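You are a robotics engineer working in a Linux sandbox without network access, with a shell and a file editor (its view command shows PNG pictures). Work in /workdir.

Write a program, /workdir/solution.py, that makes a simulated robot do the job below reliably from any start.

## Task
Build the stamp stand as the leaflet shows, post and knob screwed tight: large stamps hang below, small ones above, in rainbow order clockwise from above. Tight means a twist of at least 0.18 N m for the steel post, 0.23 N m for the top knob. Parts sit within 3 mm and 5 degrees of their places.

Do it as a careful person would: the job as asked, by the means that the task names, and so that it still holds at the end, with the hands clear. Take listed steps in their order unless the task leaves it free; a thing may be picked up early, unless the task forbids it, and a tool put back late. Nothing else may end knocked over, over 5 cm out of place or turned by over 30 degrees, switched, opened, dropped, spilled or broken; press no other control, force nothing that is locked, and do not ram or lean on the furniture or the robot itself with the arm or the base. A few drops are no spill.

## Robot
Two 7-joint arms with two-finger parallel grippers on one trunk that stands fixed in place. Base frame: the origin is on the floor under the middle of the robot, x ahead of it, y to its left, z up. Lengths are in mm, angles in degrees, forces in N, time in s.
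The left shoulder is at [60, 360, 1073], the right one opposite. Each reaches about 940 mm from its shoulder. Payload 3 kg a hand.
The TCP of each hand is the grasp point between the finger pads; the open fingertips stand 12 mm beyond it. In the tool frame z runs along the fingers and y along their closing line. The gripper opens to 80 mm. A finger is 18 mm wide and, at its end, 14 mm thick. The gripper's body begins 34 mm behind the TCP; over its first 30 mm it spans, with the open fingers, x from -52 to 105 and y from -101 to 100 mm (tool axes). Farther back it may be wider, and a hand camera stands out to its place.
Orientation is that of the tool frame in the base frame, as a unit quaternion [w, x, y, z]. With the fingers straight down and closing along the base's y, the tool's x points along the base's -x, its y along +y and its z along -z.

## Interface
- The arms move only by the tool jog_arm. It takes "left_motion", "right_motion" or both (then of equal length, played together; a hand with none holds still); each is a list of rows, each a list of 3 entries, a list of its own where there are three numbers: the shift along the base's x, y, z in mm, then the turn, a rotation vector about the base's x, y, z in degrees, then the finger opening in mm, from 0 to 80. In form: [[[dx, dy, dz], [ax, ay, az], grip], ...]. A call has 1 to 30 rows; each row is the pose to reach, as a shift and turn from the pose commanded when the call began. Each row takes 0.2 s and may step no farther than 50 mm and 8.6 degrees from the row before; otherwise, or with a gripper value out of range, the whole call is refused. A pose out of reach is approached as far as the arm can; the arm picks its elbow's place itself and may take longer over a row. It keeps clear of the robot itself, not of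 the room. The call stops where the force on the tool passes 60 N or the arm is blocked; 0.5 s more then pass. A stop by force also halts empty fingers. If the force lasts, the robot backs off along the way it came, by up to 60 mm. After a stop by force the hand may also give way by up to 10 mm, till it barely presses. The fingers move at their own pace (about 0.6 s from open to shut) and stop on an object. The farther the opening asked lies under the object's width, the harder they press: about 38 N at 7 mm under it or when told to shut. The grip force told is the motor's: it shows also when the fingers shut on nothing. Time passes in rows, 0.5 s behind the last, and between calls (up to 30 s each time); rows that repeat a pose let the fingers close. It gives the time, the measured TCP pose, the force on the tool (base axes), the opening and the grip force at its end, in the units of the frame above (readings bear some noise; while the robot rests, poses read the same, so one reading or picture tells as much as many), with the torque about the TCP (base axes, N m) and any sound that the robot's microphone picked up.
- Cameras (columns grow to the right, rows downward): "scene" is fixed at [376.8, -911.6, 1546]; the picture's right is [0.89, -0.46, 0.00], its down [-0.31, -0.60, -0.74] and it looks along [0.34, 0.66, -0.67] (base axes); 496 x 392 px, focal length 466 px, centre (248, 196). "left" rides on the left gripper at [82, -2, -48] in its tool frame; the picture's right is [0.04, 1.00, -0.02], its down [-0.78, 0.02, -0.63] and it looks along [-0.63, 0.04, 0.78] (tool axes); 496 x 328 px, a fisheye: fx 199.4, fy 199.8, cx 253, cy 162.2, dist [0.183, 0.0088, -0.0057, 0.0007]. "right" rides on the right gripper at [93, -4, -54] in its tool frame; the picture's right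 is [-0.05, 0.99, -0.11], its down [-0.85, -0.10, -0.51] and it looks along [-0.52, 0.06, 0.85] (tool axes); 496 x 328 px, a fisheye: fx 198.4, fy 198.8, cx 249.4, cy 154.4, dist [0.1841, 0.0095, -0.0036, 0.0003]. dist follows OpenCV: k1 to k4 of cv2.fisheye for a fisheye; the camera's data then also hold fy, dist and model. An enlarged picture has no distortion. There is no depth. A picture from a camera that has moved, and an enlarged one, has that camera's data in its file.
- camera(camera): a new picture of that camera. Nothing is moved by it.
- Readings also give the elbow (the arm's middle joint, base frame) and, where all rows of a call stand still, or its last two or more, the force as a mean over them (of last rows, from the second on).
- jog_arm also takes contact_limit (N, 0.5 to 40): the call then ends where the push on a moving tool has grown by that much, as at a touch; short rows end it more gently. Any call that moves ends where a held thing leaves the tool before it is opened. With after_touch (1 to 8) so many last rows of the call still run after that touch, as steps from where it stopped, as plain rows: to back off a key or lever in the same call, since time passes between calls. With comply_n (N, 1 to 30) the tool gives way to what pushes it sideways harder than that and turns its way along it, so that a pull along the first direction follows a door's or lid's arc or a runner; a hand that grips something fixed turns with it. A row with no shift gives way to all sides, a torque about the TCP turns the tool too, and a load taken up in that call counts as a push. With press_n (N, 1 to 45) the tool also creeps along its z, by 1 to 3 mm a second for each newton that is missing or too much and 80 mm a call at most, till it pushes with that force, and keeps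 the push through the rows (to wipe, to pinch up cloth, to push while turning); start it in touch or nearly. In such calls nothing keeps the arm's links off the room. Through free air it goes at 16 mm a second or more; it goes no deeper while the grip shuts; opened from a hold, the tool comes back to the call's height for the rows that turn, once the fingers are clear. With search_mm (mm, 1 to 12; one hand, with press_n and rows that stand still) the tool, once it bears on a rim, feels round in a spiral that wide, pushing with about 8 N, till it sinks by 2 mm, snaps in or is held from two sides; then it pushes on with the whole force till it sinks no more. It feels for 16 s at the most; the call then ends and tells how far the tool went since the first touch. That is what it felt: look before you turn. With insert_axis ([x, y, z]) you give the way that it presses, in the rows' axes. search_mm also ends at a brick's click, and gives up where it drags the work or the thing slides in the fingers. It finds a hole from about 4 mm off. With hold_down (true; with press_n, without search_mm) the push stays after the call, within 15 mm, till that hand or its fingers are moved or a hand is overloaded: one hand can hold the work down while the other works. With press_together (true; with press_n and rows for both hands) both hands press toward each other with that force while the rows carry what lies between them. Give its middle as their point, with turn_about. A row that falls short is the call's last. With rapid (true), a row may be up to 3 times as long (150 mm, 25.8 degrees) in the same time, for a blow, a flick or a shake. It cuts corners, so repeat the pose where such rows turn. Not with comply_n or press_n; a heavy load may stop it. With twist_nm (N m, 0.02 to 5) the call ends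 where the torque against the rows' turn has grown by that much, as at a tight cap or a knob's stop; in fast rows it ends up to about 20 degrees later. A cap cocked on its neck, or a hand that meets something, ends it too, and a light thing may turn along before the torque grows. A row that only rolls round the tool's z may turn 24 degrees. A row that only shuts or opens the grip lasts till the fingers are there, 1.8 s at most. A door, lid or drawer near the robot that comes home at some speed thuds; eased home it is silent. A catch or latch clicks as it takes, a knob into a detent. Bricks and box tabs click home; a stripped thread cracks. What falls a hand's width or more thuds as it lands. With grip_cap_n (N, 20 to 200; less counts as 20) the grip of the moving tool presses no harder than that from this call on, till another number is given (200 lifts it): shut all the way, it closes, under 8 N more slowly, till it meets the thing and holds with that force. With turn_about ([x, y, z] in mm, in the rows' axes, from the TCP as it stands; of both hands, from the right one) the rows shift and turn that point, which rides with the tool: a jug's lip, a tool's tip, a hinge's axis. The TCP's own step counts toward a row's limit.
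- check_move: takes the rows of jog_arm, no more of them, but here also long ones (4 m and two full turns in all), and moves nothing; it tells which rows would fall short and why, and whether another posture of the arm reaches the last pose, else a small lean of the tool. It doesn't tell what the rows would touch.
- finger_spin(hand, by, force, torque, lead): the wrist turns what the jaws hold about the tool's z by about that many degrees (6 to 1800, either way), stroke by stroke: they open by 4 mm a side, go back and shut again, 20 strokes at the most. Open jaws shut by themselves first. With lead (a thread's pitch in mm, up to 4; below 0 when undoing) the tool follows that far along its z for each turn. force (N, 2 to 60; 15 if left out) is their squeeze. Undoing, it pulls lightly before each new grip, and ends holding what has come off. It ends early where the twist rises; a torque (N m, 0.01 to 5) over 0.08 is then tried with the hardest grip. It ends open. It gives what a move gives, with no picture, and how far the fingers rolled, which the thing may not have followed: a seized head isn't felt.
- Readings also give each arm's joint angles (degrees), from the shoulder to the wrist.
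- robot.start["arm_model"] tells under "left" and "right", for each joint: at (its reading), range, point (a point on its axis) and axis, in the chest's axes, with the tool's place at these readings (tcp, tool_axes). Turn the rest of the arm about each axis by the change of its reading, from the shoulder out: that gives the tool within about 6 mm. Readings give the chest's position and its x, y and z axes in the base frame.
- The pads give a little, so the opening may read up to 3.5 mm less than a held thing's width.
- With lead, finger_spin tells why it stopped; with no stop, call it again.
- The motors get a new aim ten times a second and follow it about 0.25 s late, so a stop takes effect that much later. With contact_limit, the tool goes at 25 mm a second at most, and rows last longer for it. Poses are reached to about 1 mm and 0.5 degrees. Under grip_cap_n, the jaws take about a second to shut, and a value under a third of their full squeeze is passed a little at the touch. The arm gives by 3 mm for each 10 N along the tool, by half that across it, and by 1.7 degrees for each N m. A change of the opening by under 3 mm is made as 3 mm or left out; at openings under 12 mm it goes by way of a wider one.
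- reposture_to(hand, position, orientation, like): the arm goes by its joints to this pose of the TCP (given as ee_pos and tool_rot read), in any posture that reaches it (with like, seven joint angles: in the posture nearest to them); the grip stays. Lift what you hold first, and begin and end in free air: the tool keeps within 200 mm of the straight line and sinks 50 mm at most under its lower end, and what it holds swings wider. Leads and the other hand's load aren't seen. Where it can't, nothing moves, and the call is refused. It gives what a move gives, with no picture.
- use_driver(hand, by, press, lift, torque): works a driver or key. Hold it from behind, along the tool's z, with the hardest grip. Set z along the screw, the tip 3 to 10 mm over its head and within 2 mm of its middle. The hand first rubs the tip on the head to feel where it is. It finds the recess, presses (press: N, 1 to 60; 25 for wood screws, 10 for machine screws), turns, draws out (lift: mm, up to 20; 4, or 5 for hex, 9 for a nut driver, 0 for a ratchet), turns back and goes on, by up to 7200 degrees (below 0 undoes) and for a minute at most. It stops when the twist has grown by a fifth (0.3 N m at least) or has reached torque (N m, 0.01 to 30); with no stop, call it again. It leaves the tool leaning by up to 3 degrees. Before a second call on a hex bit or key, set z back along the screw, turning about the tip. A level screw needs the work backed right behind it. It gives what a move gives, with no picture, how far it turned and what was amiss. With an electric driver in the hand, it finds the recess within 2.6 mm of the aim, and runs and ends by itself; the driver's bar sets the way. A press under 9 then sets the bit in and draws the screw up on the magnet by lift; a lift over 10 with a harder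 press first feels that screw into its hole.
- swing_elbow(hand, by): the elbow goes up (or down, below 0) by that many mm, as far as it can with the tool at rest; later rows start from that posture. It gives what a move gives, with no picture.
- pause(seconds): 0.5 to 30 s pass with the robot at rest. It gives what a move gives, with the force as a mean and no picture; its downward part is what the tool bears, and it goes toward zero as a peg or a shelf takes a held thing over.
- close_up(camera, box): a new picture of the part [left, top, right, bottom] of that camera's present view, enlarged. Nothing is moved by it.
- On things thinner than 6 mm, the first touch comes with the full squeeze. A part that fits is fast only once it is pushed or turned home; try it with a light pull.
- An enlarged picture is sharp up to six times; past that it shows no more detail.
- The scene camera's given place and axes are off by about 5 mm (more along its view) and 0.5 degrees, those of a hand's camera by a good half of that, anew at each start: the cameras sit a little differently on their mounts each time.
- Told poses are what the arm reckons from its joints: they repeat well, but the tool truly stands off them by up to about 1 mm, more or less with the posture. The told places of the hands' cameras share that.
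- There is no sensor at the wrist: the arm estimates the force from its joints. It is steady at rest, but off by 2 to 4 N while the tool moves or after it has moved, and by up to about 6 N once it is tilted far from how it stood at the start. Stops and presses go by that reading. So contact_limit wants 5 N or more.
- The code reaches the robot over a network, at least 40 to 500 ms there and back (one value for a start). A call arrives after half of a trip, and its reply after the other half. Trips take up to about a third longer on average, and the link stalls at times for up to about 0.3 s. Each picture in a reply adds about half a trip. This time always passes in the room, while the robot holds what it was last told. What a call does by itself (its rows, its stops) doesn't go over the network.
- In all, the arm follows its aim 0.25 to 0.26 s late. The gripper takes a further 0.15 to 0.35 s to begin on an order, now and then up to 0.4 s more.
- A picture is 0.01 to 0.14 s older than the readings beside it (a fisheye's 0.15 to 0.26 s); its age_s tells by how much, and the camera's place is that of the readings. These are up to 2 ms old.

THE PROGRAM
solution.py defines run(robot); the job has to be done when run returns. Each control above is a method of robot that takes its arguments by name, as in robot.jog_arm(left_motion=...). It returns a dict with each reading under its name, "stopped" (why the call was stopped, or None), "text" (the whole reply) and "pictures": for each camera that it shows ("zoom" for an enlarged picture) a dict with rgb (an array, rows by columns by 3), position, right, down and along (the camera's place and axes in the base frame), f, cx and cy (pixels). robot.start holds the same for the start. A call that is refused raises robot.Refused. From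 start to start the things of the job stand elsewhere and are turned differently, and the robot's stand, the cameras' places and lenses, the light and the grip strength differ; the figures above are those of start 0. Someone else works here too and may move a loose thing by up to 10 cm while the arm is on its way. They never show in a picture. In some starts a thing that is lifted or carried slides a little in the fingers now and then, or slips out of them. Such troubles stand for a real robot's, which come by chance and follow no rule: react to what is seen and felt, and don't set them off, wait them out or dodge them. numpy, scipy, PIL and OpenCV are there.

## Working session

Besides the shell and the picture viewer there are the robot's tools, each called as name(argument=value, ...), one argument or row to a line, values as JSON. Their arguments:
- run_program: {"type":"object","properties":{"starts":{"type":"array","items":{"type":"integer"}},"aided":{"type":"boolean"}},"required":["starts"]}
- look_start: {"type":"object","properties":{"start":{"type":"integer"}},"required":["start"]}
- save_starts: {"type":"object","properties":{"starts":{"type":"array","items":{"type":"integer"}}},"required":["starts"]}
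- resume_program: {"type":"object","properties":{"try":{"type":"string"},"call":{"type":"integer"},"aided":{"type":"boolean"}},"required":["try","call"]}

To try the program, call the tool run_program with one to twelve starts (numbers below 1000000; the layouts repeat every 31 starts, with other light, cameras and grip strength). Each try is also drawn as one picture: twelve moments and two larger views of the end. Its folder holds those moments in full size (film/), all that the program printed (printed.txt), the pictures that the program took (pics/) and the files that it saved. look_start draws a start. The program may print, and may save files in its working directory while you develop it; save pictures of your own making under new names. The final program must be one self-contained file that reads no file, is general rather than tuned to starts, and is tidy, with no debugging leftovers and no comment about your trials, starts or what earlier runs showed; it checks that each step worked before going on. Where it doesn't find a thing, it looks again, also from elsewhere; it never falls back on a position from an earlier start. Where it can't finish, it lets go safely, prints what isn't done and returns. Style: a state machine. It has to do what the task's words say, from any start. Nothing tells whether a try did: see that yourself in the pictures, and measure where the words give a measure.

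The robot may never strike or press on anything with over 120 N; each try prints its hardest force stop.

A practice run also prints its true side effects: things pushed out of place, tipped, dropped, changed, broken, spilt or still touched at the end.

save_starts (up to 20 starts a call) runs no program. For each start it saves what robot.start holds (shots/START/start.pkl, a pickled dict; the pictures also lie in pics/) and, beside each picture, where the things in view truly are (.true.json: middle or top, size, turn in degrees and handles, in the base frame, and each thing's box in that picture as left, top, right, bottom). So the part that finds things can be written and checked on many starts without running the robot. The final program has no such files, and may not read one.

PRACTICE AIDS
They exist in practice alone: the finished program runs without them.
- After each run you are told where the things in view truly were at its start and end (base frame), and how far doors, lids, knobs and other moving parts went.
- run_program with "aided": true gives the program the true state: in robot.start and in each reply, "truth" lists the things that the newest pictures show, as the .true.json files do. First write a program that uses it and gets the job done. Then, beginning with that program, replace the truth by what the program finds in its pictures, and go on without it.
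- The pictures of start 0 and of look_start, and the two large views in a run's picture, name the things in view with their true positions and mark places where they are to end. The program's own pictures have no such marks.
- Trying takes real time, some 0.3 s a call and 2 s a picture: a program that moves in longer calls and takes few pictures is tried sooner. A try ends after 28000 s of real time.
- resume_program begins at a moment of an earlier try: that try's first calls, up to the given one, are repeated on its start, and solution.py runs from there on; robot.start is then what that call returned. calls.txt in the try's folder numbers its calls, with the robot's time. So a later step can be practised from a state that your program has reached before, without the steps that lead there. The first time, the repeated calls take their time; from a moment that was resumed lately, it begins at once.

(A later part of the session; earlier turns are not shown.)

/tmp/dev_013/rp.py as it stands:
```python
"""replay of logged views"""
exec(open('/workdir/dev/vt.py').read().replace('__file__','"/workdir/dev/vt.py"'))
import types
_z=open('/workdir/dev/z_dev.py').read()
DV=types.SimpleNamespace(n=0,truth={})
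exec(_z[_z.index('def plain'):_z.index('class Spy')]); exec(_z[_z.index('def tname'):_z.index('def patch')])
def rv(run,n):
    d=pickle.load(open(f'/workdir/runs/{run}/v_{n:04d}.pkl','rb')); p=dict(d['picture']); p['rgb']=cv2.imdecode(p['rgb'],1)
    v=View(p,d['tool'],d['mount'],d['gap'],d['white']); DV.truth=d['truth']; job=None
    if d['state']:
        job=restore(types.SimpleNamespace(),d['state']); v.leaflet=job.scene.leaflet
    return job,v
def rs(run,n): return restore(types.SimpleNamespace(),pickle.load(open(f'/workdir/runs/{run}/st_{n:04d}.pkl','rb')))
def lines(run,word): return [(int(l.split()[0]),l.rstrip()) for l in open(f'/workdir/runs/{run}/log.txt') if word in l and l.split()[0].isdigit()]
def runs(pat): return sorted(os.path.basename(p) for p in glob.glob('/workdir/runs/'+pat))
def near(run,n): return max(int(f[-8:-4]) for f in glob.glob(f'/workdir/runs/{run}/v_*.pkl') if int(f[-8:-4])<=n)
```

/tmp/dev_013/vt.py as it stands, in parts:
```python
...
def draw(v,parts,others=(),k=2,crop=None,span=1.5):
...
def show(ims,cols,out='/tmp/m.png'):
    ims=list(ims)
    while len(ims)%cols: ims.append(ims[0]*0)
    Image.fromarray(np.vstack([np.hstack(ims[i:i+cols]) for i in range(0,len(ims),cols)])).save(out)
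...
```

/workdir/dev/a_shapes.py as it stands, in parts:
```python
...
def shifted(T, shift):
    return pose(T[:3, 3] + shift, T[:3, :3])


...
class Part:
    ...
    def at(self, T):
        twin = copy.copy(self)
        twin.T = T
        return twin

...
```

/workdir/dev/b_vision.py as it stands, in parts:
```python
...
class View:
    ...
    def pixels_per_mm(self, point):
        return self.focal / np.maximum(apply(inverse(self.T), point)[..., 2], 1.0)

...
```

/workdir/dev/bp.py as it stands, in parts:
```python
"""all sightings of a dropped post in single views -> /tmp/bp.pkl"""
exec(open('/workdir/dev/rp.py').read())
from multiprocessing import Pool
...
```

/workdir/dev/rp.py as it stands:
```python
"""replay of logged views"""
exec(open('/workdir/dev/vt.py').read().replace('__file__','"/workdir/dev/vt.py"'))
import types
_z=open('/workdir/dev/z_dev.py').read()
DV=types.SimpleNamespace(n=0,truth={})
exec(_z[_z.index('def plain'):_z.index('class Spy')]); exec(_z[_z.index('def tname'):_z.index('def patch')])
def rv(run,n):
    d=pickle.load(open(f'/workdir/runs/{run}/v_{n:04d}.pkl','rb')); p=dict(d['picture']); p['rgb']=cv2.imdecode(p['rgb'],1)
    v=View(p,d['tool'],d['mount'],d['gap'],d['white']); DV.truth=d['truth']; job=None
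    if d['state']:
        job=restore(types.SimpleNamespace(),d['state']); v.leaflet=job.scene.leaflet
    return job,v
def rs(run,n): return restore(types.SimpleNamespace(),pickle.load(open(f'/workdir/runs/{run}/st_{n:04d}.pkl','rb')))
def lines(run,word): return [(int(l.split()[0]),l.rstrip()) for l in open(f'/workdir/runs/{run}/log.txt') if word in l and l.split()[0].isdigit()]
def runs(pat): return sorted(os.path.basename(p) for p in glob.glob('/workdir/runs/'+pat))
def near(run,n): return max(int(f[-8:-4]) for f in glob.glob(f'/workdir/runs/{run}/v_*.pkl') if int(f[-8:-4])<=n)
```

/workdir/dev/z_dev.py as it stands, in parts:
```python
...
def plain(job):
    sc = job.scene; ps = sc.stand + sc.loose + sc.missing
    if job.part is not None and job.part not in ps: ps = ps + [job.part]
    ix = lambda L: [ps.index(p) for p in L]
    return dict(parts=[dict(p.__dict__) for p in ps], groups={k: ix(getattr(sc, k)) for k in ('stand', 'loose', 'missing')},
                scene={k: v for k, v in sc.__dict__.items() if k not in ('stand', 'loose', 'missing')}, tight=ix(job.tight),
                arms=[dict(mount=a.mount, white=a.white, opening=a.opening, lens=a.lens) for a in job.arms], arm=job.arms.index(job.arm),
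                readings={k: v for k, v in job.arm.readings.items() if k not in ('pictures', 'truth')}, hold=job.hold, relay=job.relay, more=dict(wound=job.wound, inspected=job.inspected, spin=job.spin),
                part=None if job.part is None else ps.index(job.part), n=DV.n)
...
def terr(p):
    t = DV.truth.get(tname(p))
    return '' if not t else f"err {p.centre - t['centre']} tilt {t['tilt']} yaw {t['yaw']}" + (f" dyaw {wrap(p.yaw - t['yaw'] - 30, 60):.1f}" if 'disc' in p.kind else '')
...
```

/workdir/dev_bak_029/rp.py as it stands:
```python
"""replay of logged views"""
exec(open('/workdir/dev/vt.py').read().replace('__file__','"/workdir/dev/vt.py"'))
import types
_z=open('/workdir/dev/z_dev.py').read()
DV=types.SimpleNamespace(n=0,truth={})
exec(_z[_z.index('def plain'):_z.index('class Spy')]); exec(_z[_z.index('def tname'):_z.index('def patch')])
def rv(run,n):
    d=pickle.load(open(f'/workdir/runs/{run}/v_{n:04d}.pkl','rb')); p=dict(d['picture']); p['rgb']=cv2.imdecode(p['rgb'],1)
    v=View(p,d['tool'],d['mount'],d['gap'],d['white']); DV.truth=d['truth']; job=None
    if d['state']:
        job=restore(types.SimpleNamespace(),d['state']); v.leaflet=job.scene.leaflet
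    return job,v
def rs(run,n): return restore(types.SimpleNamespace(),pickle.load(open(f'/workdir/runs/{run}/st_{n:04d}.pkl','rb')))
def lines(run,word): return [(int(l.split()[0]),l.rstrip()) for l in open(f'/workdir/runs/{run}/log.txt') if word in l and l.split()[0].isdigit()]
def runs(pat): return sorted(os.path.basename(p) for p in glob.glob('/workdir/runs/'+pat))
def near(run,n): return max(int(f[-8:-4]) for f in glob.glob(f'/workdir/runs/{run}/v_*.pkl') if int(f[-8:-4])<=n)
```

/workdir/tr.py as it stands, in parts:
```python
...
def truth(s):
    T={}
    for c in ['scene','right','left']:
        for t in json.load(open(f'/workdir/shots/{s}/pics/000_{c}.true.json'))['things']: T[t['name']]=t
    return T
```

run_program(
  starts=[124,125,126,127,128,129,130,131,132,134,137,138],
  aided=true,
)

```text
start 124: the program ran to its end; ended at 1134 s after 631 calls; force stops 0; side effects: none; picture: runs/030_start124/film.png
truly, at the start (base frame, mm): stamp stand foot middle [663.0, -42.0, 806.0], turned -103.0 degrees; large slotted disc middle [552.0, 104.0, 761.0], turned -56.0 degrees; large red stamp middle [522.0, -48.0, 787.0], turned -106.0 degrees; large orange stamp middle [764.0, -322.0, 787.0], turned -53.0 degrees; large yellow stamp middle [678.0, -327.0, 787.0], turned 82.0 degrees; large green stamp middle [587.0, -311.0, 787.0], turned 92.0 degrees; large blue stamp middle [911.0, -284.0, 787.0], turned -138.0 degrees; large purple stamp middle [689.0, -191.0, 787.0], turned 121.0 degrees; small slotted disc middle [772.0, -549.0, 761.0], turned 142.0 degrees; small red stamp middle [721.0, -406.0, 787.0], turned 118.0 degrees; small orange stamp middle [696.0, -245.0, 787.0], turned 12.0 degrees; small yellow stamp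 middle [577.0, -195.0, 787.0], turned -62.0 degrees; small green stamp middle [633.0, -233.0, 787.0], turned -23.0 degrees; small blue stamp middle [598.0, -447.0, 787.0], turned 61.0 degrees; small purple stamp middle [677.0, -435.0, 787.0], turned -94.0 degrees; steel post middle [682.0, 143.0, 817.0], turned 39.0 degrees
truly, at the end (base frame, mm): stamp stand foot middle [671.0, -40.0, 806.0], turned 78.0 degrees; large slotted disc middle [670.0, -40.0, 839.0], turned 114.0 degrees; large red stamp middle [616.0, -65.0, 822.0], turned -119.0 degrees; large orange stamp middle [622.0, -6.0, 822.0], turned -126.0 degrees; large yellow stamp middle [674.0, 19.0, 822.0], turned -25.0 degrees; large green stamp middle [723.0, -15.0, 822.0], turned -64.0 degrees; large blue stamp middle [717.0, -73.0, 822.0], turned -29.0 degrees; large purple stamp middle [665.0, -97.0, 822.0], turned -166.0 degrees; small slotted disc middle [671.0, -40.0, 932.0], turned 178.0 degrees; small red stamp middle [631.0, -60.0, 915.0], turned 147.0 degrees; small orange stamp middle [696.0, -245.0, 787.0], turned 12.0 degrees; small yellow stamp middle [577.0, -195.0, 787.0], turned -62.0 degrees; small green stamp middle [633.0, -233.0, 787.0], turned -23.0 degrees; small blue stamp middle [598.0, -447.0, 787.0], turned 61.0 degrees; small purple stamp middle [677.0, -435.0, 787.0], turned -94.0 degrees; steel post middle [671.0, -40.0, 899.0], turned -67.0 degrees

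start 125: the program ran to its end; ended at 1305 s after 671 calls; force stops 0; side effects: none; picture: runs/030_start125/film.png
truly, at the start (base frame, mm): stamp stand foot middle [610.0, -168.0, 798.0], turned -122.0 degrees; large slotted disc middle [517.0, 55.0, 749.0], turned -77.0 degrees; large red stamp middle [480.0, -417.0, 778.0], turned 72.0 degrees; large orange stamp middle [771.0, -421.0, 778.0], turned -112.0 degrees; large yellow stamp middle [467.0, -234.0, 778.0], turned 45.0 degrees; large green stamp middle [787.0, -512.0, 778.0], turned 14.0 degrees; large blue stamp middle [669.0, -384.0, 778.0], turned -89.0 degrees; large purple stamp middle [602.0, -305.0, 778.0], turned -128.0 degrees; small slotted disc middle [535.0, -589.0, 749.0], turned -159.0 degrees; small red stamp middle [707.0, -571.0, 778.0], turned 144.0 degrees; small orange stamp middle [436.0, -68.0, 778.0], turned -120.0 degrees; small yellow stamp middle [618.0, -443.0, 778.0], turned 119.0 degrees; small green stamp middle [601.0, -389.0, 778.0], turned -156.0 degrees; small blue stamp middle [442.0, -350.0, 778.0], turned 109.0 degrees; small purple stamp middle [512.0, -299.0, 778.0], turned -160.0 degrees; steel post middle [658.0, 59.0, 810.0], turned -132.0 degrees
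truly, at the end (base frame, mm): stamp stand foot middle [615.0, -160.0, 798.0], turned 127.0 degrees; large slotted disc middle [615.0, -159.0, 834.0], turned 146.0 degrees; large red stamp middle [580.0, -214.0, 816.0], turned 139.0 degrees; large orange stamp middle [552.0, -156.0, 816.0], turned 162.0 degrees; large yellow stamp middle [586.0, -103.0, 815.0], turned -78.0 degrees; large green stamp middle [650.0, -106.0, 815.0], turned -49.0 degrees; large blue stamp middle [679.0, -162.0, 815.0], turned 101.0 degrees; large purple stamp middle [644.0, -216.0, 816.0], turned 175.0 degrees; small slotted disc middle [615.0, -160.0, 936.0], turned -94.0 degrees; small red stamp middle [758.0, -590.0, 753.0], turned -97.0 degrees; small orange stamp middle [436.0, -68.0, 778.0], turned -120.0 degrees; small yellow stamp middle [618.0, -443.0, 778.0], turned 119.0 degrees; small green stamp middle [563.0, -432.0, 753.0], turned 139.0 degrees; small blue stamp middle [442.0, -350.0, 778.0], turned 109.0 degrees; small purple stamp middle [512.0, -299.0, 778.0], turned -160.0 degrees; steel post middle [615.0, -160.0, 900.0], turned 163.0 degrees
Giving up: there is no place to set the knob down.
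Not done: the small yellow stamp isn't on the stand; the small orange stamp isn't on the stand; the small blue stamp isn't on the stand; the small purple stamp isn't on the stand; the small green stamp isn't on the stand; the small red stamp isn't on the stand; the knob isn't on the stand.

start 126: the program ran to its end; ended at 1361 s after 658 calls; force stops 0; side effects: none; picture: runs/030_start126/film.png
truly, at the start (base frame, mm): stamp stand foot middle [640.0, -47.0, 813.0], turned 119.0 degrees; large slotted disc middle [510.0, 141.0, 764.0], turned -85.0 degrees; large red stamp middle [589.0, -339.0, 793.0], turned 63.0 degrees; large orange stamp middle [626.0, -211.0, 793.0], turned -85.0 degrees; large yellow stamp middle [551.0, -218.0, 793.0], turned -2.0 degrees; large green stamp middle [661.0, -340.0, 793.0], turned 152.0 degrees; large blue stamp middle [763.0, -286.0, 793.0], turned -168.0 degrees; large purple stamp middle [873.0, -277.0, 793.0], turned -120.0 degrees; small slotted disc middle [767.0, -561.0, 764.0], turned 157.0 degrees; small red stamp middle [836.0, -359.0, 793.0], turned 1.0 degrees; small orange stamp middle [555.0, -279.0, 793.0], turned -148.0 degrees; small yellow stamp middle [486.0, -110.0, 793.0], turned -87.0 degrees; small green stamp middle [668.0, -182.0, 793.0], turned -7.0 degrees; small blue stamp middle [551.0, -154.0, 793.0], turned 174.0 degrees; small purple stamp middle [481.0, -27.0, 793.0], turned -89.0 degrees; steel post middle [644.0, 175.0, 825.0], turned 52.0 degrees
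truly, at the end (base frame, mm): stamp stand foot middle [643.0, -49.0, 813.0], turned -23.0 degrees; large slotted disc middle [642.0, -49.0, 849.0], turned 109.0 degrees; large red stamp middle [580.0, -69.0, 830.0], turned 58.0 degrees; large orange stamp middle [593.0, -5.0, 830.0], turned 163.0 degrees; large yellow stamp middle [656.0, 14.0, 830.0], turned -140.0 degrees; large green stamp middle [703.0, -29.0, 830.0], turned 38.0 degrees; large blue stamp middle [690.0, -92.0, 830.0], turned -5.0 degrees; large purple stamp middle [630.0, -112.0, 830.0], turned -77.0 degrees; small slotted disc middle [642.0, -49.0, 951.0], turned -131.0 degrees; small red stamp middle [596.0, -66.0, 933.0], turned 20.0 degrees; small orange stamp middle [555.0, -279.0, 793.0], turned -148.0 degrees; small yellow stamp middle [486.0, -110.0, 793.0], turned -87.0 degrees; small green stamp middle [668.0, -182.0, 793.0], turned -7.0 degrees; small blue stamp middle [551.0, -154.0, 793.0], turned 174.0 degrees; small purple stamp middle [481.0, -27.0, 793.0], turned -89.0 degrees; steel post middle [643.0, -49.0, 915.0], turned -128.0 degrees

start 127: the program ran to its end; ended at 367 s after 259 calls; force stops 0; side effects: none; picture: runs/030_start127/film.png
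truly, at the start (base frame, mm): stamp stand foot middle [625.0, -116.0, 811.0], turned 8.0 degrees; large slotted disc middle [497.0, 129.0, 761.0], turned -167.0 degrees; large red stamp middle [476.0, -95.0, 791.0], turned 75.0 degrees; large orange stamp middle [537.0, -535.0, 791.0], turned 11.0 degrees; large yellow stamp middle [673.0, -273.0, 791.0], turned -66.0 degrees; large green stamp middle [552.0, -325.0, 791.0], turned 21.0 degrees; large blue stamp middle [500.0, -171.0, 791.0], turned -85.0 degrees; large purple stamp middle [575.0, -242.0, 791.0], turned 147.0 degrees; small slotted disc middle [706.0, -588.0, 761.0], turned -60.0 degrees; small red stamp middle [710.0, -333.0, 791.0], turned 46.0 degrees; small orange stamp middle [638.0, -393.0, 791.0], turned -126.0 degrees; small yellow stamp middle [633.0, -339.0, 791.0], turned 63.0 degrees; small green stamp middle [762.0, -441.0, 791.0], turned 124.0 degrees; small blue stamp middle [520.0, -274.0, 791.0], turned 20.0 degrees; small purple stamp middle [546.0, -435.0, 791.0], turned -118.0 degrees; steel post middle [629.0, 145.0, 824.0], turned -91.0 degrees
truly, at the end (base frame, mm): stamp stand foot middle [625.0, -116.0, 811.0], turned 8.0 degrees; large slotted disc middle [625.0, -117.0, 848.0], turned -179.0 degrees; large red stamp middle [476.0, -95.0, 791.0], turned 75.0 degrees; large orange stamp middle [537.0, -535.0, 791.0], turned 11.0 degrees; large yellow stamp middle [673.0, -273.0, 791.0], turned -66.0 degrees; large green stamp middle [552.0, -325.0, 791.0], turned 21.0 degrees; large blue stamp middle [500.0, -171.0, 791.0], turned -85.0 degrees; large purple stamp middle [575.0, -242.0, 791.0], turned 147.0 degrees; small slotted disc middle [706.0, -588.0, 761.0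], turned -60.0 degrees; small red stamp middle [710.0, -333.0, 791.0], turned 46.0 degrees; small orange stamp middle [638.0, -393.0, 791.0], turned -126.0 degrees; small yellow stamp middle [633.0, -339.0, 791.0], turned 63.0 degrees; small green stamp middle [762.0, -441.0, 791.0], turned 124.0 degrees; small blue stamp middle [520.0, -274.0, 791.0], turned 20.0 degrees; small purple stamp middle [546.0, -435.0, 791.0], turned -118.0 degrees; steel post middle [711.0, 150.0, 770.0], turned -63.0 degrees
CRASH

start 128: the program ran to its end; ended at 1143 s after 651 calls; force stops 0; side effects: none; picture: runs/030_start128/film.png
truly, at the start (base frame, mm): stamp stand foot middle [512.0, -200.0, 806.0], turned -96.0 degrees; large slotted disc middle [404.0, 33.0, 757.0], turned 33.0 degrees; large red stamp middle [436.0, -338.0, 786.0], turned -77.0 degrees; large orange stamp middle [664.0, -464.0, 786.0], turned -28.0 degrees; large yellow stamp middle [362.0, -155.0, 786.0], turned 179.0 degrees; large green stamp middle [376.0, -284.0, 786.0], turned -96.0 degrees; large blue stamp middle [619.0, -524.0, 786.0], turned -95.0 degrees; large purple stamp middle [388.0, -630.0, 786.0], turned -57.0 degrees; small slotted disc middle [553.0, -703.0, 757.0], turned -153.0 degrees; small red stamp middle [508.0, -338.0, 786.0], turned -80.0 degrees; small orange stamp middle [566.0, -84.0, 786.0], turned -3.0 degrees; small yellow stamp middle [389.0, -396.0, 786.0], turned -177.0 degrees; small green stamp middle [477.0, -415.0, 786.0], turned -156.0 degrees; small blue stamp middle [595.0, -308.0, 786.0], turned 137.0 degrees; small purple stamp middle [598.0, -432.0, 786.0], turned -161.0 degrees; steel post middle [566.0, 59.0, 819.0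], turned -7.0 degrees
truly, at the end (base frame, mm): stamp stand foot middle [512.0, -201.0, 806.0], turned 15.0 degrees; large slotted disc middle [513.0, -201.0, 843.0], turned 128.0 degrees; large red stamp middle [452.0, -178.0, 824.0], turned 115.0 degrees; large orange stamp middle [506.0, -136.0, 824.0], turned -159.0 degrees; large yellow stamp middle [564.0, -160.0, 824.0], turned 70.0 degrees; large green stamp middle [574.0, -226.0, 824.0], turned 75.0 degrees; large blue stamp middle [521.0, -266.0, 824.0], turned 26.0 degrees; large purple stamp middle [460.0, -240.0, 824.0], turned 66.0 degrees; small slotted disc middle [513.0, -202.0, 947.0], turned -112.0 degrees; small red stamp middle [508.0, -338.0, 786.0], turned -80.0 degrees; small orange stamp middle [566.0, -84.0, 786.0], turned -3.0 degrees; small yellow stamp middle [389.0, -396.0, 786.0], turned -177.0 degrees; small green stamp middle [477.0, -415.0, 786.0], turned -156.0 degrees; small blue stamp middle [575.0, -358.0, 786.0], turned 137.0 degrees; small purple stamp middle [471.0, -234.0, 928.0], turned -123.0 degrees; steel post middle [512.0, -201.0, 910.0], turned 128.0 degrees

start 129: the program ran to its end; ended at 276 s after 196 calls; force stops 0; side effects: none; picture: runs/030_start129/film.png
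truly, at the start (base frame, mm): stamp stand foot middle [655.0, -62.0, 817.0], turned 91.0 degrees; large slotted disc middle [602.0, 134.0, 768.0], turned -5.0 degrees; large red stamp middle [664.0, -246.0, 797.0], turned -109.0 degrees; large orange stamp middle [737.0, -310.0, 797.0], turned -85.0 degrees; large yellow stamp middle [898.0, -355.0, 797.0], turned 3.0 degrees; large green stamp middle [838.0, -405.0, 797.0], turned 5.0 degrees; large blue stamp middle [655.0, -355.0, 797.0], turned 97.0 degrees; large purple stamp middle [800.0, -176.0, 797.0], turned -46.0 degrees; small slotted disc middle [780.0, -581.0, 768.0], turned -73.0 degrees; small red stamp middle [822.0, -296.0, 797.0], turned -114.0 degrees; small orange stamp middle [732.0, -434.0, 797.0], turned -175.0 degrees; small yellow stamp middle [677.0, -294.0, 797.0], turned -88.0 degrees; small green stamp middle [800.0, -77.0, 797.0], turned 54.0 degrees; small blue stamp middle [599.0, -237.0, 797.0], turned 132.0 degrees; small purple stamp middle [748.0, -241.0, 797.0], turned 101.0 degrees; steel post middle [743.0, 170.0, 829.0], turned 28.0 degrees
truly, at the end (base frame, mm): stamp stand foot middle [655.0, -62.0, 817.0], turned 91.0 degrees; large slotted disc middle [656.0, -61.0, 853.0], turned -16.0 degrees; large red stamp middle [664.0, -246.0, 797.0], turned -109.0 degrees; large orange stamp middle [737.0, -310.0, 797.0], turned -85.0 degrees; large yellow stamp middle [898.0, -355.0, 797.0], turned 3.0 degrees; large green stamp middle [838.0, -405.0, 797.0], turned 5.0 degrees; large blue stamp middle [655.0, -355.0, 797.0], turned 97.0 degrees; large purple stamp middle [800.0, -176.0, 797.0], turned -46.0 degrees; small slotted disc middle [780.0, -581.0, 768.0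], turned -73.0 degrees; small red stamp middle [822.0, -296.0, 797.0], turned -114.0 degrees; small orange stamp middle [732.0, -434.0, 797.0], turned -175.0 degrees; small yellow stamp middle [677.0, -294.0, 797.0], turned -88.0 degrees; small green stamp middle [708.0, -181.0, 797.0], turned 42.0 degrees; small blue stamp middle [599.0, -237.0, 797.0], turned 132.0 degrees; small purple stamp middle [748.0, -241.0, 797.0], turned 101.0 degrees; steel post middle [774.0, 123.0, 772.0], turned 12.0 degrees
CRASH

start 130: the program ran to its end; ended at 405 s after 249 calls; force stops 0; side effects: none; picture: runs/030_start130/film.png
truly, at the start (base frame, mm): stamp stand foot middle [710.0, -58.0, 804.0], turned -93.0 degrees; large slotted disc middle [597.0, 144.0, 757.0], turned -89.0 degrees; large red stamp middle [761.0, -241.0, 785.0], turned -68.0 degrees; large orange stamp middle [938.0, -293.0, 785.0], turned -135.0 degrees; large yellow stamp middle [693.0, -217.0, 785.0], turned -59.0 degrees; large green stamp middle [706.0, -274.0, 785.0], turned 173.0 degrees; large blue stamp middle [824.0, -243.0, 785.0], turned -82.0 degrees; large purple stamp middle [683.0, -376.0, 785.0], turned 130.0 degrees; small slotted disc middle [707.0, -531.0, 757.0], turned 35.0 degrees; small red stamp middle [873.0, -330.0, 785.0], turned -101.0 degrees; small orange stamp middle [609.0, -22.0, 785.0], turned -159.0 degrees; small yellow stamp middle [774.0, -361.0, 785.0], turned 64.0 degrees; small green stamp middle [734.0, 92.0, 785.0], turned 51.0 degrees; small blue stamp middle [582.0, -212.0, 785.0], turned 115.0 degrees; small purple stamp middle [580.0, -101.0, 785.0], turned 39.0 degrees; steel post middle [736.0, 208.0, 816.0],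 turned 91.0 degrees
truly, at the end (base frame, mm): stamp stand foot middle [681.0, -112.0, 804.0], turned -92.0 degrees; large slotted disc middle [681.0, -111.0, 839.0], turned -101.0 degrees; large red stamp middle [761.0, -241.0, 785.0], turned -68.0 degrees; large orange stamp middle [938.0, -293.0, 785.0], turned -135.0 degrees; large yellow stamp middle [693.0, -217.0, 785.0], turned -59.0 degrees; large green stamp middle [706.0, -274.0, 785.0], turned 173.0 degrees; large blue stamp middle [824.0, -243.0, 785.0], turned -82.0 degrees; large purple stamp middle [683.0, -376.0, 785.0], turned 130.0 degrees; small slotted disc middle [707.0, -531.0, 757.0], turned 35.0 degrees; small red stamp middle [873.0, -330.0, 785.0], turned -101.0 degrees; small orange stamp middle [609.0, -22.0, 785.0], turned -159.0 degrees; small yellow stamp middle [774.0, -361.0, 785.0], turned 64.0 degrees; small green stamp middle [574.0, 110.0, 761.0], turned 120.0 degrees; small blue stamp middle [582.0, -212.0, 785.0], turned 115.0 degrees; small purple stamp middle [580.0, -101.0, 785.0], turned 39.0 degrees; steel post middle [731.0, 103.0, 763.0], turned -149.0 degrees
CRASH

start 131: the program ran to its end; ended at 1400 s after 833 calls; force stops 0; side effects: none; picture: runs/030_start131/film.png
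truly, at the start (base frame, mm): stamp stand foot middle [678.0, -68.0, 811.0], turned -56.0 degrees; large slotted disc middle [519.0, 126.0, 766.0], turned -54.0 degrees; large red stamp middle [504.0, -209.0, 793.0], turned 7.0 degrees; large orange stamp middle [932.0, -243.0, 793.0], turned -122.0 degrees; large yellow stamp middle [684.0, -188.0, 793.0], turned -58.0 degrees; large green stamp middle [579.0, -342.0, 793.0], turned -55.0 degrees; large blue stamp middle [647.0, -325.0, 793.0], turned -138.0 degrees; large purple stamp middle [785.0, -252.0, 793.0], turned -81.0 degrees; small slotted disc middle [701.0, -445.0, 766.0], turned 22.0 degrees; small red stamp middle [755.0, -180.0, 793.0], turned 154.0 degrees; small orange stamp middle [537.0, -2.0, 793.0], turned -60.0 degrees; small yellow stamp middle [620.0, -248.0, 793.0], turned -107.0 degrees; small green stamp middle [747.0, -306.0, 793.0], turned -110.0 degrees; small blue stamp middle [551.0, -177.0, 793.0], turned -128.0 degrees; small purple stamp middle [593.0, -204.0, 793.0], turned -70.0 degrees; steel post middle [662.0, 190.0, 822.0], turned 136.0 degrees
truly, at the end (base frame, mm): stamp stand foot middle [678.0, -66.0, 811.0], turned 122.0 degrees; large slotted disc middle [678.0, -67.0, 844.0], turned 93.0 degrees; large red stamp middle [644.0, -17.0, 827.0], turned -109.0 degrees; large orange stamp middle [703.0, -14.0, 827.0], turned 146.0 degrees; large yellow stamp middle [736.0, -62.0, 827.0], turned 43.0 degrees; large green stamp middle [711.0, -115.0, 827.0], turned 70.0 degrees; large blue stamp middle [651.0, -119.0, 827.0], turned -14.0 degrees; large purple stamp middle [620.0, -70.0, 827.0], turned -78.0 degrees; small slotted disc middle [678.0, -67.0,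 937.0], turned 34.0 degrees; small red stamp middle [755.0, -180.0, 793.0], turned 154.0 degrees; small orange stamp middle [528.0, -36.0, 793.0], turned -60.0 degrees; small yellow stamp middle [620.0, -248.0, 793.0], turned -107.0 degrees; small green stamp middle [747.0, -306.0, 793.0], turned -110.0 degrees; small blue stamp middle [551.0, -177.0, 793.0], turned -128.0 degrees; small purple stamp middle [593.0, -204.0, 793.0], turned -70.0 degrees; steel post middle [678.0, -66.0, 904.0], turned -144.0 degrees
Giving up: there is no place to set the knob down.
Not done: the small yellow stamp isn't on the stand; the small red stamp isn't on the stand; the small green stamp isn't on the stand; the small blue stamp isn't on the stand; the small purple stamp isn't on the stand; the small orange stamp isn't on the stand; the knob isn't on the stand.

start 132: the program ran to its end; ended at 1332 s after 692 calls; force stops 0; side effects: none; picture: runs/030_start132/film.png
truly, at the start (base frame, mm): stamp stand foot middle [724.0, -109.0, 805.0], turned -63.0 degrees; large slotted disc middle [613.0, 92.0, 756.0], turned -79.0 degrees; large red stamp middle [633.0, -290.0, 785.0], turned -43.0 degrees; large orange stamp middle [940.0, -386.0, 785.0], turned 105.0 degrees; large yellow stamp middle [584.0, -145.0, 785.0], turned 50.0 degrees; large green stamp middle [610.0, -235.0, 785.0], turned 8.0 degrees; large blue stamp middle [771.0, -355.0, 785.0], turned 167.0 degrees; large purple stamp middle [729.0, -258.0, 785.0], turned -104.0 degrees; small slotted disc middle [925.0, -539.0, 756.0], turned 154.0 degrees; small red stamp middle [655.0, -492.0, 785.0], turned 78.0 degrees; small orange stamp middle [813.0, -289.0, 785.0], turned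 -67.0 degrees; small yellow stamp middle [825.0, -244.0, 785.0], turned 50.0 degrees; small green stamp middle [595.0, -376.0, 785.0], turned 3.0 degrees; small blue stamp middle [613.0, -436.0, 785.0], turned -69.0 degrees; small purple stamp middle [766.0, -445.0, 785.0], turned -13.0 degrees; steel post middle [738.0, 184.0, 817.0], turned 41.0 degrees
truly, at the end (base frame, mm): stamp stand foot middle [722.0, -108.0, 805.0], turned 115.0 degrees; large slotted disc middle [721.0, -108.0, 840.0], turned 81.0 degrees; large red stamp middle [659.0, -100.0, 822.0], turned -26.0 degrees; large orange stamp middle [698.0, -50.0, 822.0], turned 1.0 degrees; large yellow stamp middle [760.0, -58.0, 822.0], turned -126.0 degrees; large green stamp middle [784.0, -118.0, 822.0], turned -121.0 degrees; large blue stamp middle [745.0, -168.0, 822.0], turned -58.0 degrees; large purple stamp middle [682.0, -159.0, 822.0], turned -11.0 degrees; small slotted disc middle [721.0, -108.0, 941.0], turned -38.0 degrees; small red stamp middle [673.0, -100.0, 922.0], turned 93.0 degrees; small orange stamp middle [813.0, -289.0, 785.0], turned -67.0 degrees; small yellow stamp middle [825.0, -244.0, 785.0], turned 50.0 degrees; small green stamp middle [595.0, -376.0, 785.0], turned 3.0 degrees; small blue stamp middle [613.0, -436.0, 785.0], turned -69.0 degrees; small purple stamp middle [766.0, -445.0, 785.0], turned -13.0 degrees; steel post middle [722.0, -108.0, 905.0], turned 37.0 degrees

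start 134: the program ran to its end; ended at 245 s after 172 calls; force stops 0; side effects: none; picture: runs/030_start134/film.png
truly, at the start (base frame, mm): stamp stand foot middle [794.0, 122.0, 799.0], turned -79.0 degrees; large slotted disc middle [677.0, 360.0, 753.0], turned -94.0 degrees; large red stamp middle [711.0, -37.0, 781.0], turned 63.0 degrees; large orange stamp middle [944.0, -219.0, 781.0], turned 151.0 degrees; large yellow stamp middle [630.0, -233.0, 781.0], turned 31.0 degrees; large green stamp middle [693.0, 71.0, 781.0], turned 168.0 degrees; large blue stamp middle [805.0, -89.0, 781.0], turned -16.0 degrees; large purple stamp middle [817.0, 1.0, 781.0], turned -101.0 degrees; small slotted disc middle [753.0, -280.0, 753.0], turned -169.0 degrees; small red stamp middle [853.0, -290.0, 781.0], turned -161.0 degrees; small orange stamp middle [747.0, -146.0, 781.0], turned 80.0 degrees; small yellow stamp middle [619.0, -24.0, 781.0], turned 52.0 degrees; small green stamp middle [610.0, 209.0, 781.0], turned -122.0 degrees; small blue stamp middle [614.0, 68.0, 781.0], turned 172.0 degrees; small purple stamp middle [824.0, -148.0, 781.0], turned -128.0 degrees; steel post middle [817.0, 349.0, 811.0], turned 115.0 degrees
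truly, at the end (base frame, mm): stamp stand foot middle [794.0, 122.0, 799.0], turned -79.0 degrees; large slotted disc middle [795.0, 122.0, 833.0], turned -106.0 degrees; large red stamp middle [711.0, -37.0, 781.0], turned 63.0 degrees; large orange stamp middle [944.0, -219.0, 781.0], turned 151.0 degrees; large yellow stamp middle [630.0, -233.0, 781.0], turned 31.0 degrees; large green stamp middle [693.0, 71.0, 781.0], turned 168.0 degrees; large blue stamp middle [805.0, -89.0, 781.0], turned -16.0 degrees; large purple stamp middle [817.0, 1.0, 781.0], turned -101.0 degrees; small slotted disc middle [753.0, -280.0, 753.0], turned -169.0 degrees; small red stamp middle [853.0, -290.0, 781.0], turned -161.0 degrees; small orange stamp middle [747.0, -146.0, 781.0], turned 80.0 degrees; small yellow stamp middle [619.0, -24.0, 781.0], turned 52.0 degrees; small green stamp middle [610.0, 209.0, 781.0], turned -122.0 degrees; small blue stamp middle [614.0, 68.0, 781.0], turned 172.0 degrees; small purple stamp middle [824.0, -148.0, 781.0], turned -128.0 degrees; steel post middle [872.0, 289.0, 758.0], turned 174.0 degrees
CRASH

start 137: the program ran to its end; ended at 906 s after 502 calls; force stops 0; side effects: none; picture: runs/030_start137/film.png
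truly, at the start (base frame, mm): stamp stand foot middle [649.0, -198.0, 793.0], turned -74.0 degrees; large slotted disc middle [559.0, 39.0, 750.0], turned -73.0 degrees; large red stamp middle [539.0, -161.0, 776.0], turned -142.0 degrees; large orange stamp middle [601.0, -456.0, 776.0], turned 1.0 degrees; large yellow stamp middle [512.0, -551.0, 776.0], turned -70.0 degrees; large green stamp middle [542.0, -368.0, 776.0], turned 34.0 degrees; large blue stamp middle [684.0, -433.0, 776.0], turned -91.0 degrees; large purple stamp middle [791.0, -500.0, 776.0], turned -23.0 degrees; small slotted disc middle [676.0, -667.0, 750.0], turned 130.0 degrees; small red stamp middle [492.0, -419.0, 776.0], turned 46.0 degrees; small orange stamp middle [585.0, -536.0, 776.0], turned 162.0 degrees; small yellow stamp middle [662.0, -349.0, 776.0], turned -29.0 degrees; small green stamp middle [477.0, -232.0, 776.0], turned 80.0 degrees; small blue stamp middle [653.0, -526.0, 776.0], turned 77.0 degrees; small purple stamp middle [705.0, -302.0, 776.0], turned -73.0 degrees; steel post middle [695.0, 48.0, 804.0], turned 148.0 degrees
truly, at the end (base frame, mm): stamp stand foot middle [649.0, -197.0, 793.0], turned -77.0 degrees; large slotted disc middle [649.0, -197.0, 825.0], turned -109.0 degrees; large red stamp middle [702.0, -215.0, 809.0], turned -114.0 degrees; large orange stamp middle [659.0, -253.0, 809.0], turned 88.0 degrees; large yellow stamp middle [605.0, -233.0, 809.0], turned -6.0 degrees; large green stamp middle [595.0, -179.0, 809.0], turned 14.0 degrees; large blue stamp middle [638.0, -140.0, 809.0], turned -99.0 degrees; large purple stamp middle [693.0, -159.0, 809.0], turned 53.0 degrees; small slotted disc middle [649.0, -197.0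, 916.0], turned -169.0 degrees; small red stamp middle [492.0, -419.0, 776.0], turned 46.0 degrees; small orange stamp middle [585.0, -536.0, 776.0], turned 162.0 degrees; small yellow stamp middle [662.0, -349.0, 776.0], turned -29.0 degrees; small green stamp middle [607.0, -181.0, 899.0], turned 48.0 degrees; small blue stamp middle [653.0, -526.0, 776.0], turned 77.0 degrees; small purple stamp middle [705.0, -302.0, 776.0], turned -73.0 degrees; steel post middle [649.0, -197.0, 884.0], turned 128.0 degrees

start 138: the program ran to its end; ended at 294 s after 195 calls; force stops 0; side effects: none; picture: runs/030_start138/film.png
truly, at the start (base frame, mm): stamp stand foot middle [635.0, -51.0, 803.0], turned -67.0 degrees; large slotted disc middle [469.0, 134.0, 758.0], turned 179.0 degrees; large red stamp middle [542.0, -259.0, 785.0], turned -81.0 degrees; large orange stamp middle [848.0, -293.0, 785.0], turned 2.0 degrees; large yellow stamp middle [674.0, -191.0, 785.0], turned -176.0 degrees; large green stamp middle [562.0, -318.0, 785.0], turned -90.0 degrees; large blue stamp middle [466.0, -151.0, 785.0], turned -63.0 degrees; large purple stamp middle [689.0, -321.0, 785.0], turned -122.0 degrees; small slotted disc middle [694.0, -481.0, 758.0], turned -66.0 degrees; small red stamp middle [743.0, -272.0, 785.0], turned -85.0 degrees; small orange stamp middle [594.0, -488.0, 785.0], turned 104.0 degrees; small yellow stamp middle [617.0, -349.0, 785.0], turned 103.0 degrees; small green stamp middle [932.0, -327.0, 785.0], turned 110.0 degrees; small blue stamp middle [517.0, -378.0, 785.0], turned -130.0 degrees; small purple stamp middle [535.0, -195.0, 785.0], turned 26.0 degrees; steel post middle [591.0, 168.0, 815.0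], turned -6.0 degrees
truly, at the end (base frame, mm): stamp stand foot middle [635.0, -51.0, 803.0], turned -67.0 degrees; large slotted disc middle [635.0, -51.0, 837.0], turned 167.0 degrees; large red stamp middle [542.0, -259.0, 785.0], turned -81.0 degrees; large orange stamp middle [848.0, -293.0, 785.0], turned 2.0 degrees; large yellow stamp middle [674.0, -191.0, 785.0], turned -176.0 degrees; large green stamp middle [562.0, -318.0, 785.0], turned -90.0 degrees; large blue stamp middle [466.0, -151.0, 785.0], turned -63.0 degrees; large purple stamp middle [689.0, -321.0, 785.0], turned -122.0 degrees; small slotted disc middle [694.0, -481.0, 758.0], turned -66.0 degrees; small red stamp middle [743.0, -272.0, 785.0], turned -85.0 degrees; small orange stamp middle [594.0, -488.0, 785.0], turned 104.0 degrees; small yellow stamp middle [617.0, -349.0, 785.0], turned 103.0 degrees; small green stamp middle [932.0, -327.0, 785.0], turned 110.0 degrees; small blue stamp middle [517.0, -378.0, 785.0], turned -130.0 degrees; small purple stamp middle [535.0, -195.0, 785.0], turned 26.0 degrees; steel post middle [585.0, 18.0, 762.0], turned -38.0 degrees
CRASH
```

```bash
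cd /workdir/dev && for s in 127 129 130 134 138; do grep -A60 CRASH ../runs/030_start$s/log.txt | grep -v '\^\^' | tail -7 | head -6 | cut -c1-160; done | sort | uniq -c; ./tr '030*' | cut -c1-520
```

```text
      5 
      5     if name in ('choose', 'deliver', 'screw', 'recover') and job.scene: pickle.dump(plain(job), open(f'st_{DV.n:04d}.pkl', 'wb'))
      5     state = state()
      5   File "solution.py", line 1759, in run
      5   File "solution.py", line 2453, in new
      5 _pickle.PicklingError: Can't pickle <class '<run_path>.Part'>: import of module '<run_path>' failed
== 030_start124  631 1134 END cpu 80
SEARCH post: 116 | search_mm: 145 412 502 | ADJUST Lblue: 242 | MOVE_STAND Lred: 320 | ADJUST Lred: 374 | SEARCH knob: 434 471 | SET_DOWN knob: 458 | 
== 030_start125  671 1304 END cpu 148
right hand lost its hold: 86 219 260 | SEARCH Ldisc: 89 | SEARCH post: 140 222 263 | search_mm: 298 | MOVE_STAND Lred: 459 | things have moved near Sdisc: 525 | SEARCH Sdisc: 528 | SEARCH knob: 575 | SET_DOWN knob: 627 629 631 633 635 637 639 641 643 645 | there is no place to set knob down: 627 629 631 633 635 637 639 641 643 645 | 
== 030_start126  658 1360 END cpu 82
SEARCH post: 116 | search_mm: 150 566 | ADJUST Lgreen: 226 | MOVE_STAND Lorange: 262 | ADJUST Lorange: 305 | MOVE_STAND Lpurple: 362 | ADJUST Lblue: 418 | things have moved near knob: 468 | SEARCH knob: 470 498 535 | SET_DOWN knob: 522 | 
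== 030_start127  259 367 END cpu 73
SEARCH post: 116 | post cant be gripped: 239 245 251 257 259 | CRASH Traceback most recent call last:: 259 | 
== 030_start128  651 1142 END cpu 54
SET_DOWN Sblue: 87 | SEARCH post: 147 172 | left hand lost its hold: 169 | MOVE_STAND Lpurple: 363 | SEARCH Lpurple: 421 | ADJUST Lgreen: 433 | ADJUST Lblue: 448 | ADJUST Lorange: 463 | things have moved near Sdisc: 486 | SEARCH Sdisc: 488 | SEARCH knob: 538 | search_mm: 567 | 
== 030_start129  196 275 END cpu 31
SET_DOWN Sgreen: 83 | SET_DOWN knob: 106 | SEARCH post: 160 | post cant be gripped: 176 182 188 194 196 | CRASH Traceback most recent call last:: 196 | 
== 030_start130  249 405 END cpu 33
SEARCH post: 115 | SET_DOWN Sgreen: 139 | SEARCH Sgreen: 152 | fingers didnt close on post: 169 188 207 226 245 | post cant be gripped: 177 196 215 234 249 | CRASH Traceback most recent call last:: 249 | 
== 030_start131  833 1400 END cpu 178
SET_DOWN knob: 109 672 807 809 811 813 815 817 819 821 | SEARCH post: 138 | SET_DOWN post: 339 | search_mm: 369 | MOVE_STAND Lpurple: 531 | ADJUST Lblue: 585 | SEARCH knob: 645 685 732 | fingers didnt close on knob: 706 722 753 768 | things have moved near knob: 730 | SET_DOWN Sorange: 784 | there is no place to set knob down: 807 809 811 813 815 817 819 821 823 825 | 
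== 030_start132  692 1331 END cpu 72
SET_DOWN knob: 83 567 | SEARCH post: 142 160 | things have moved near post: 158 | SET_DOWN post: 184 | search_mm: 214 | ADJUST Lblue: 345 | ADJUST Lpurple: 402 | MOVE_STAND Lred: 417 | SET_DOWN Sdisc: 484 | SEARCH knob: 541 | left arm fell short: 565 | 
== 030_start134  172 244 END cpu 24
SET_DOWN knob: 109 | SEARCH post: 136 | post cant be gripped: 152 158 164 170 172 | CRASH Traceback most recent call last:: 172 | 
== 030_start137  502 906 END cpu 51
SEARCH post: 116 | ADJUST Lblue: 233 | SEARCH knob: 387 | 
== 030_start138  195 294 END cpu 42
SEARCH post: 117 | post cant be gripped: 175 181 187 193 195 | CRASH Traceback most recent call last:: 195 | 
```

```bash
cd /workdir/dev && sed -i "s/if k not in ('stand', 'loose', 'missing')}, tight/if k not in ('stand', 'loose', 'missing', 'mirages')}, tight/" z_dev.py && cat > /tmp/a.py <<'E'
exec(open('/workdir/dev/rp.py').read())
ims=[]
for s,ns in ((127,(239,251)),(129,(176,188)),(130,(167,177)),(134,(152,164)),(138,(175,187)),(131,(138,200))):
  for n in ns:
    run=f'030_start{s}'; n=near(run,n); job,v=rv(run,n); sc=job.scene; p=[p for p in sc.loose+sc.missing if p.kind=='post'][0]
    c=np.array(DV.truth['steel post']['centre']); k=1.3/v.pixels_per_mm(c)
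    im=draw(v,[p.at(shifted(p.T,c-p.centre))] if p in sc.missing else [p],k=float(k),crop=380).copy()
    cv2.putText(im,'%d %d'%(s,n),(2,12),0,0.5,(255,0,0),1); ims.append(im); print(s,n,terr(p),p.axis)
show(ims,4)
E
python3 /tmp/a.py
```

```text
127 239 err [ 0.46  0.73 -3.65] tilt 98 yaw -63.0 [0.87 0.5  0.  ]
127 251 err [ 3.61  0.86 -3.65] tilt 98 yaw -63.0 [0.83 0.56 0.  ]
129 176 err [0.45 0.2  0.52] tilt 89 yaw 12.0 [ 0.17 -0.99  0.  ]
129 188 err [0.67 0.15 0.52] tilt 89 yaw 12.0 [ 0.16 -0.99  0.  ]
130 167 err [-0.38  0.52 -0.65] tilt 87 yaw -149.0 [-0.5   0.87  0.  ]
130 177 err [-0.38  0.49 -0.65] tilt 87 yaw -149.0 [-0.5   0.86  0.  ]
134 152 err [-1.64 -0.58 -0.41] tilt 90 yaw 174.0 [-0.06 -1.    0.  ]
134 164 err [-1.44 -0.7  -0.41] tilt 90 yaw 174.0 [-0.06 -1.    0.  ]
138 175 err [ 0.98 11.51 -0.87] tilt 89 yaw -38.0 [0.69 0.73 0.  ]
138 187 err [ 2.4  13.63 -0.87] tilt 89 yaw -38.0 [0.68 0.73 0.  ]
131 138 err [ 42.26  34.94 166.34] tilt 89 yaw -146.0 [ 0. -0.  1.]
131 198 err [ 0.04 -0.5   0.54] tilt 89 yaw -146.0 [ 0.56 -0.83  0.  ]
```

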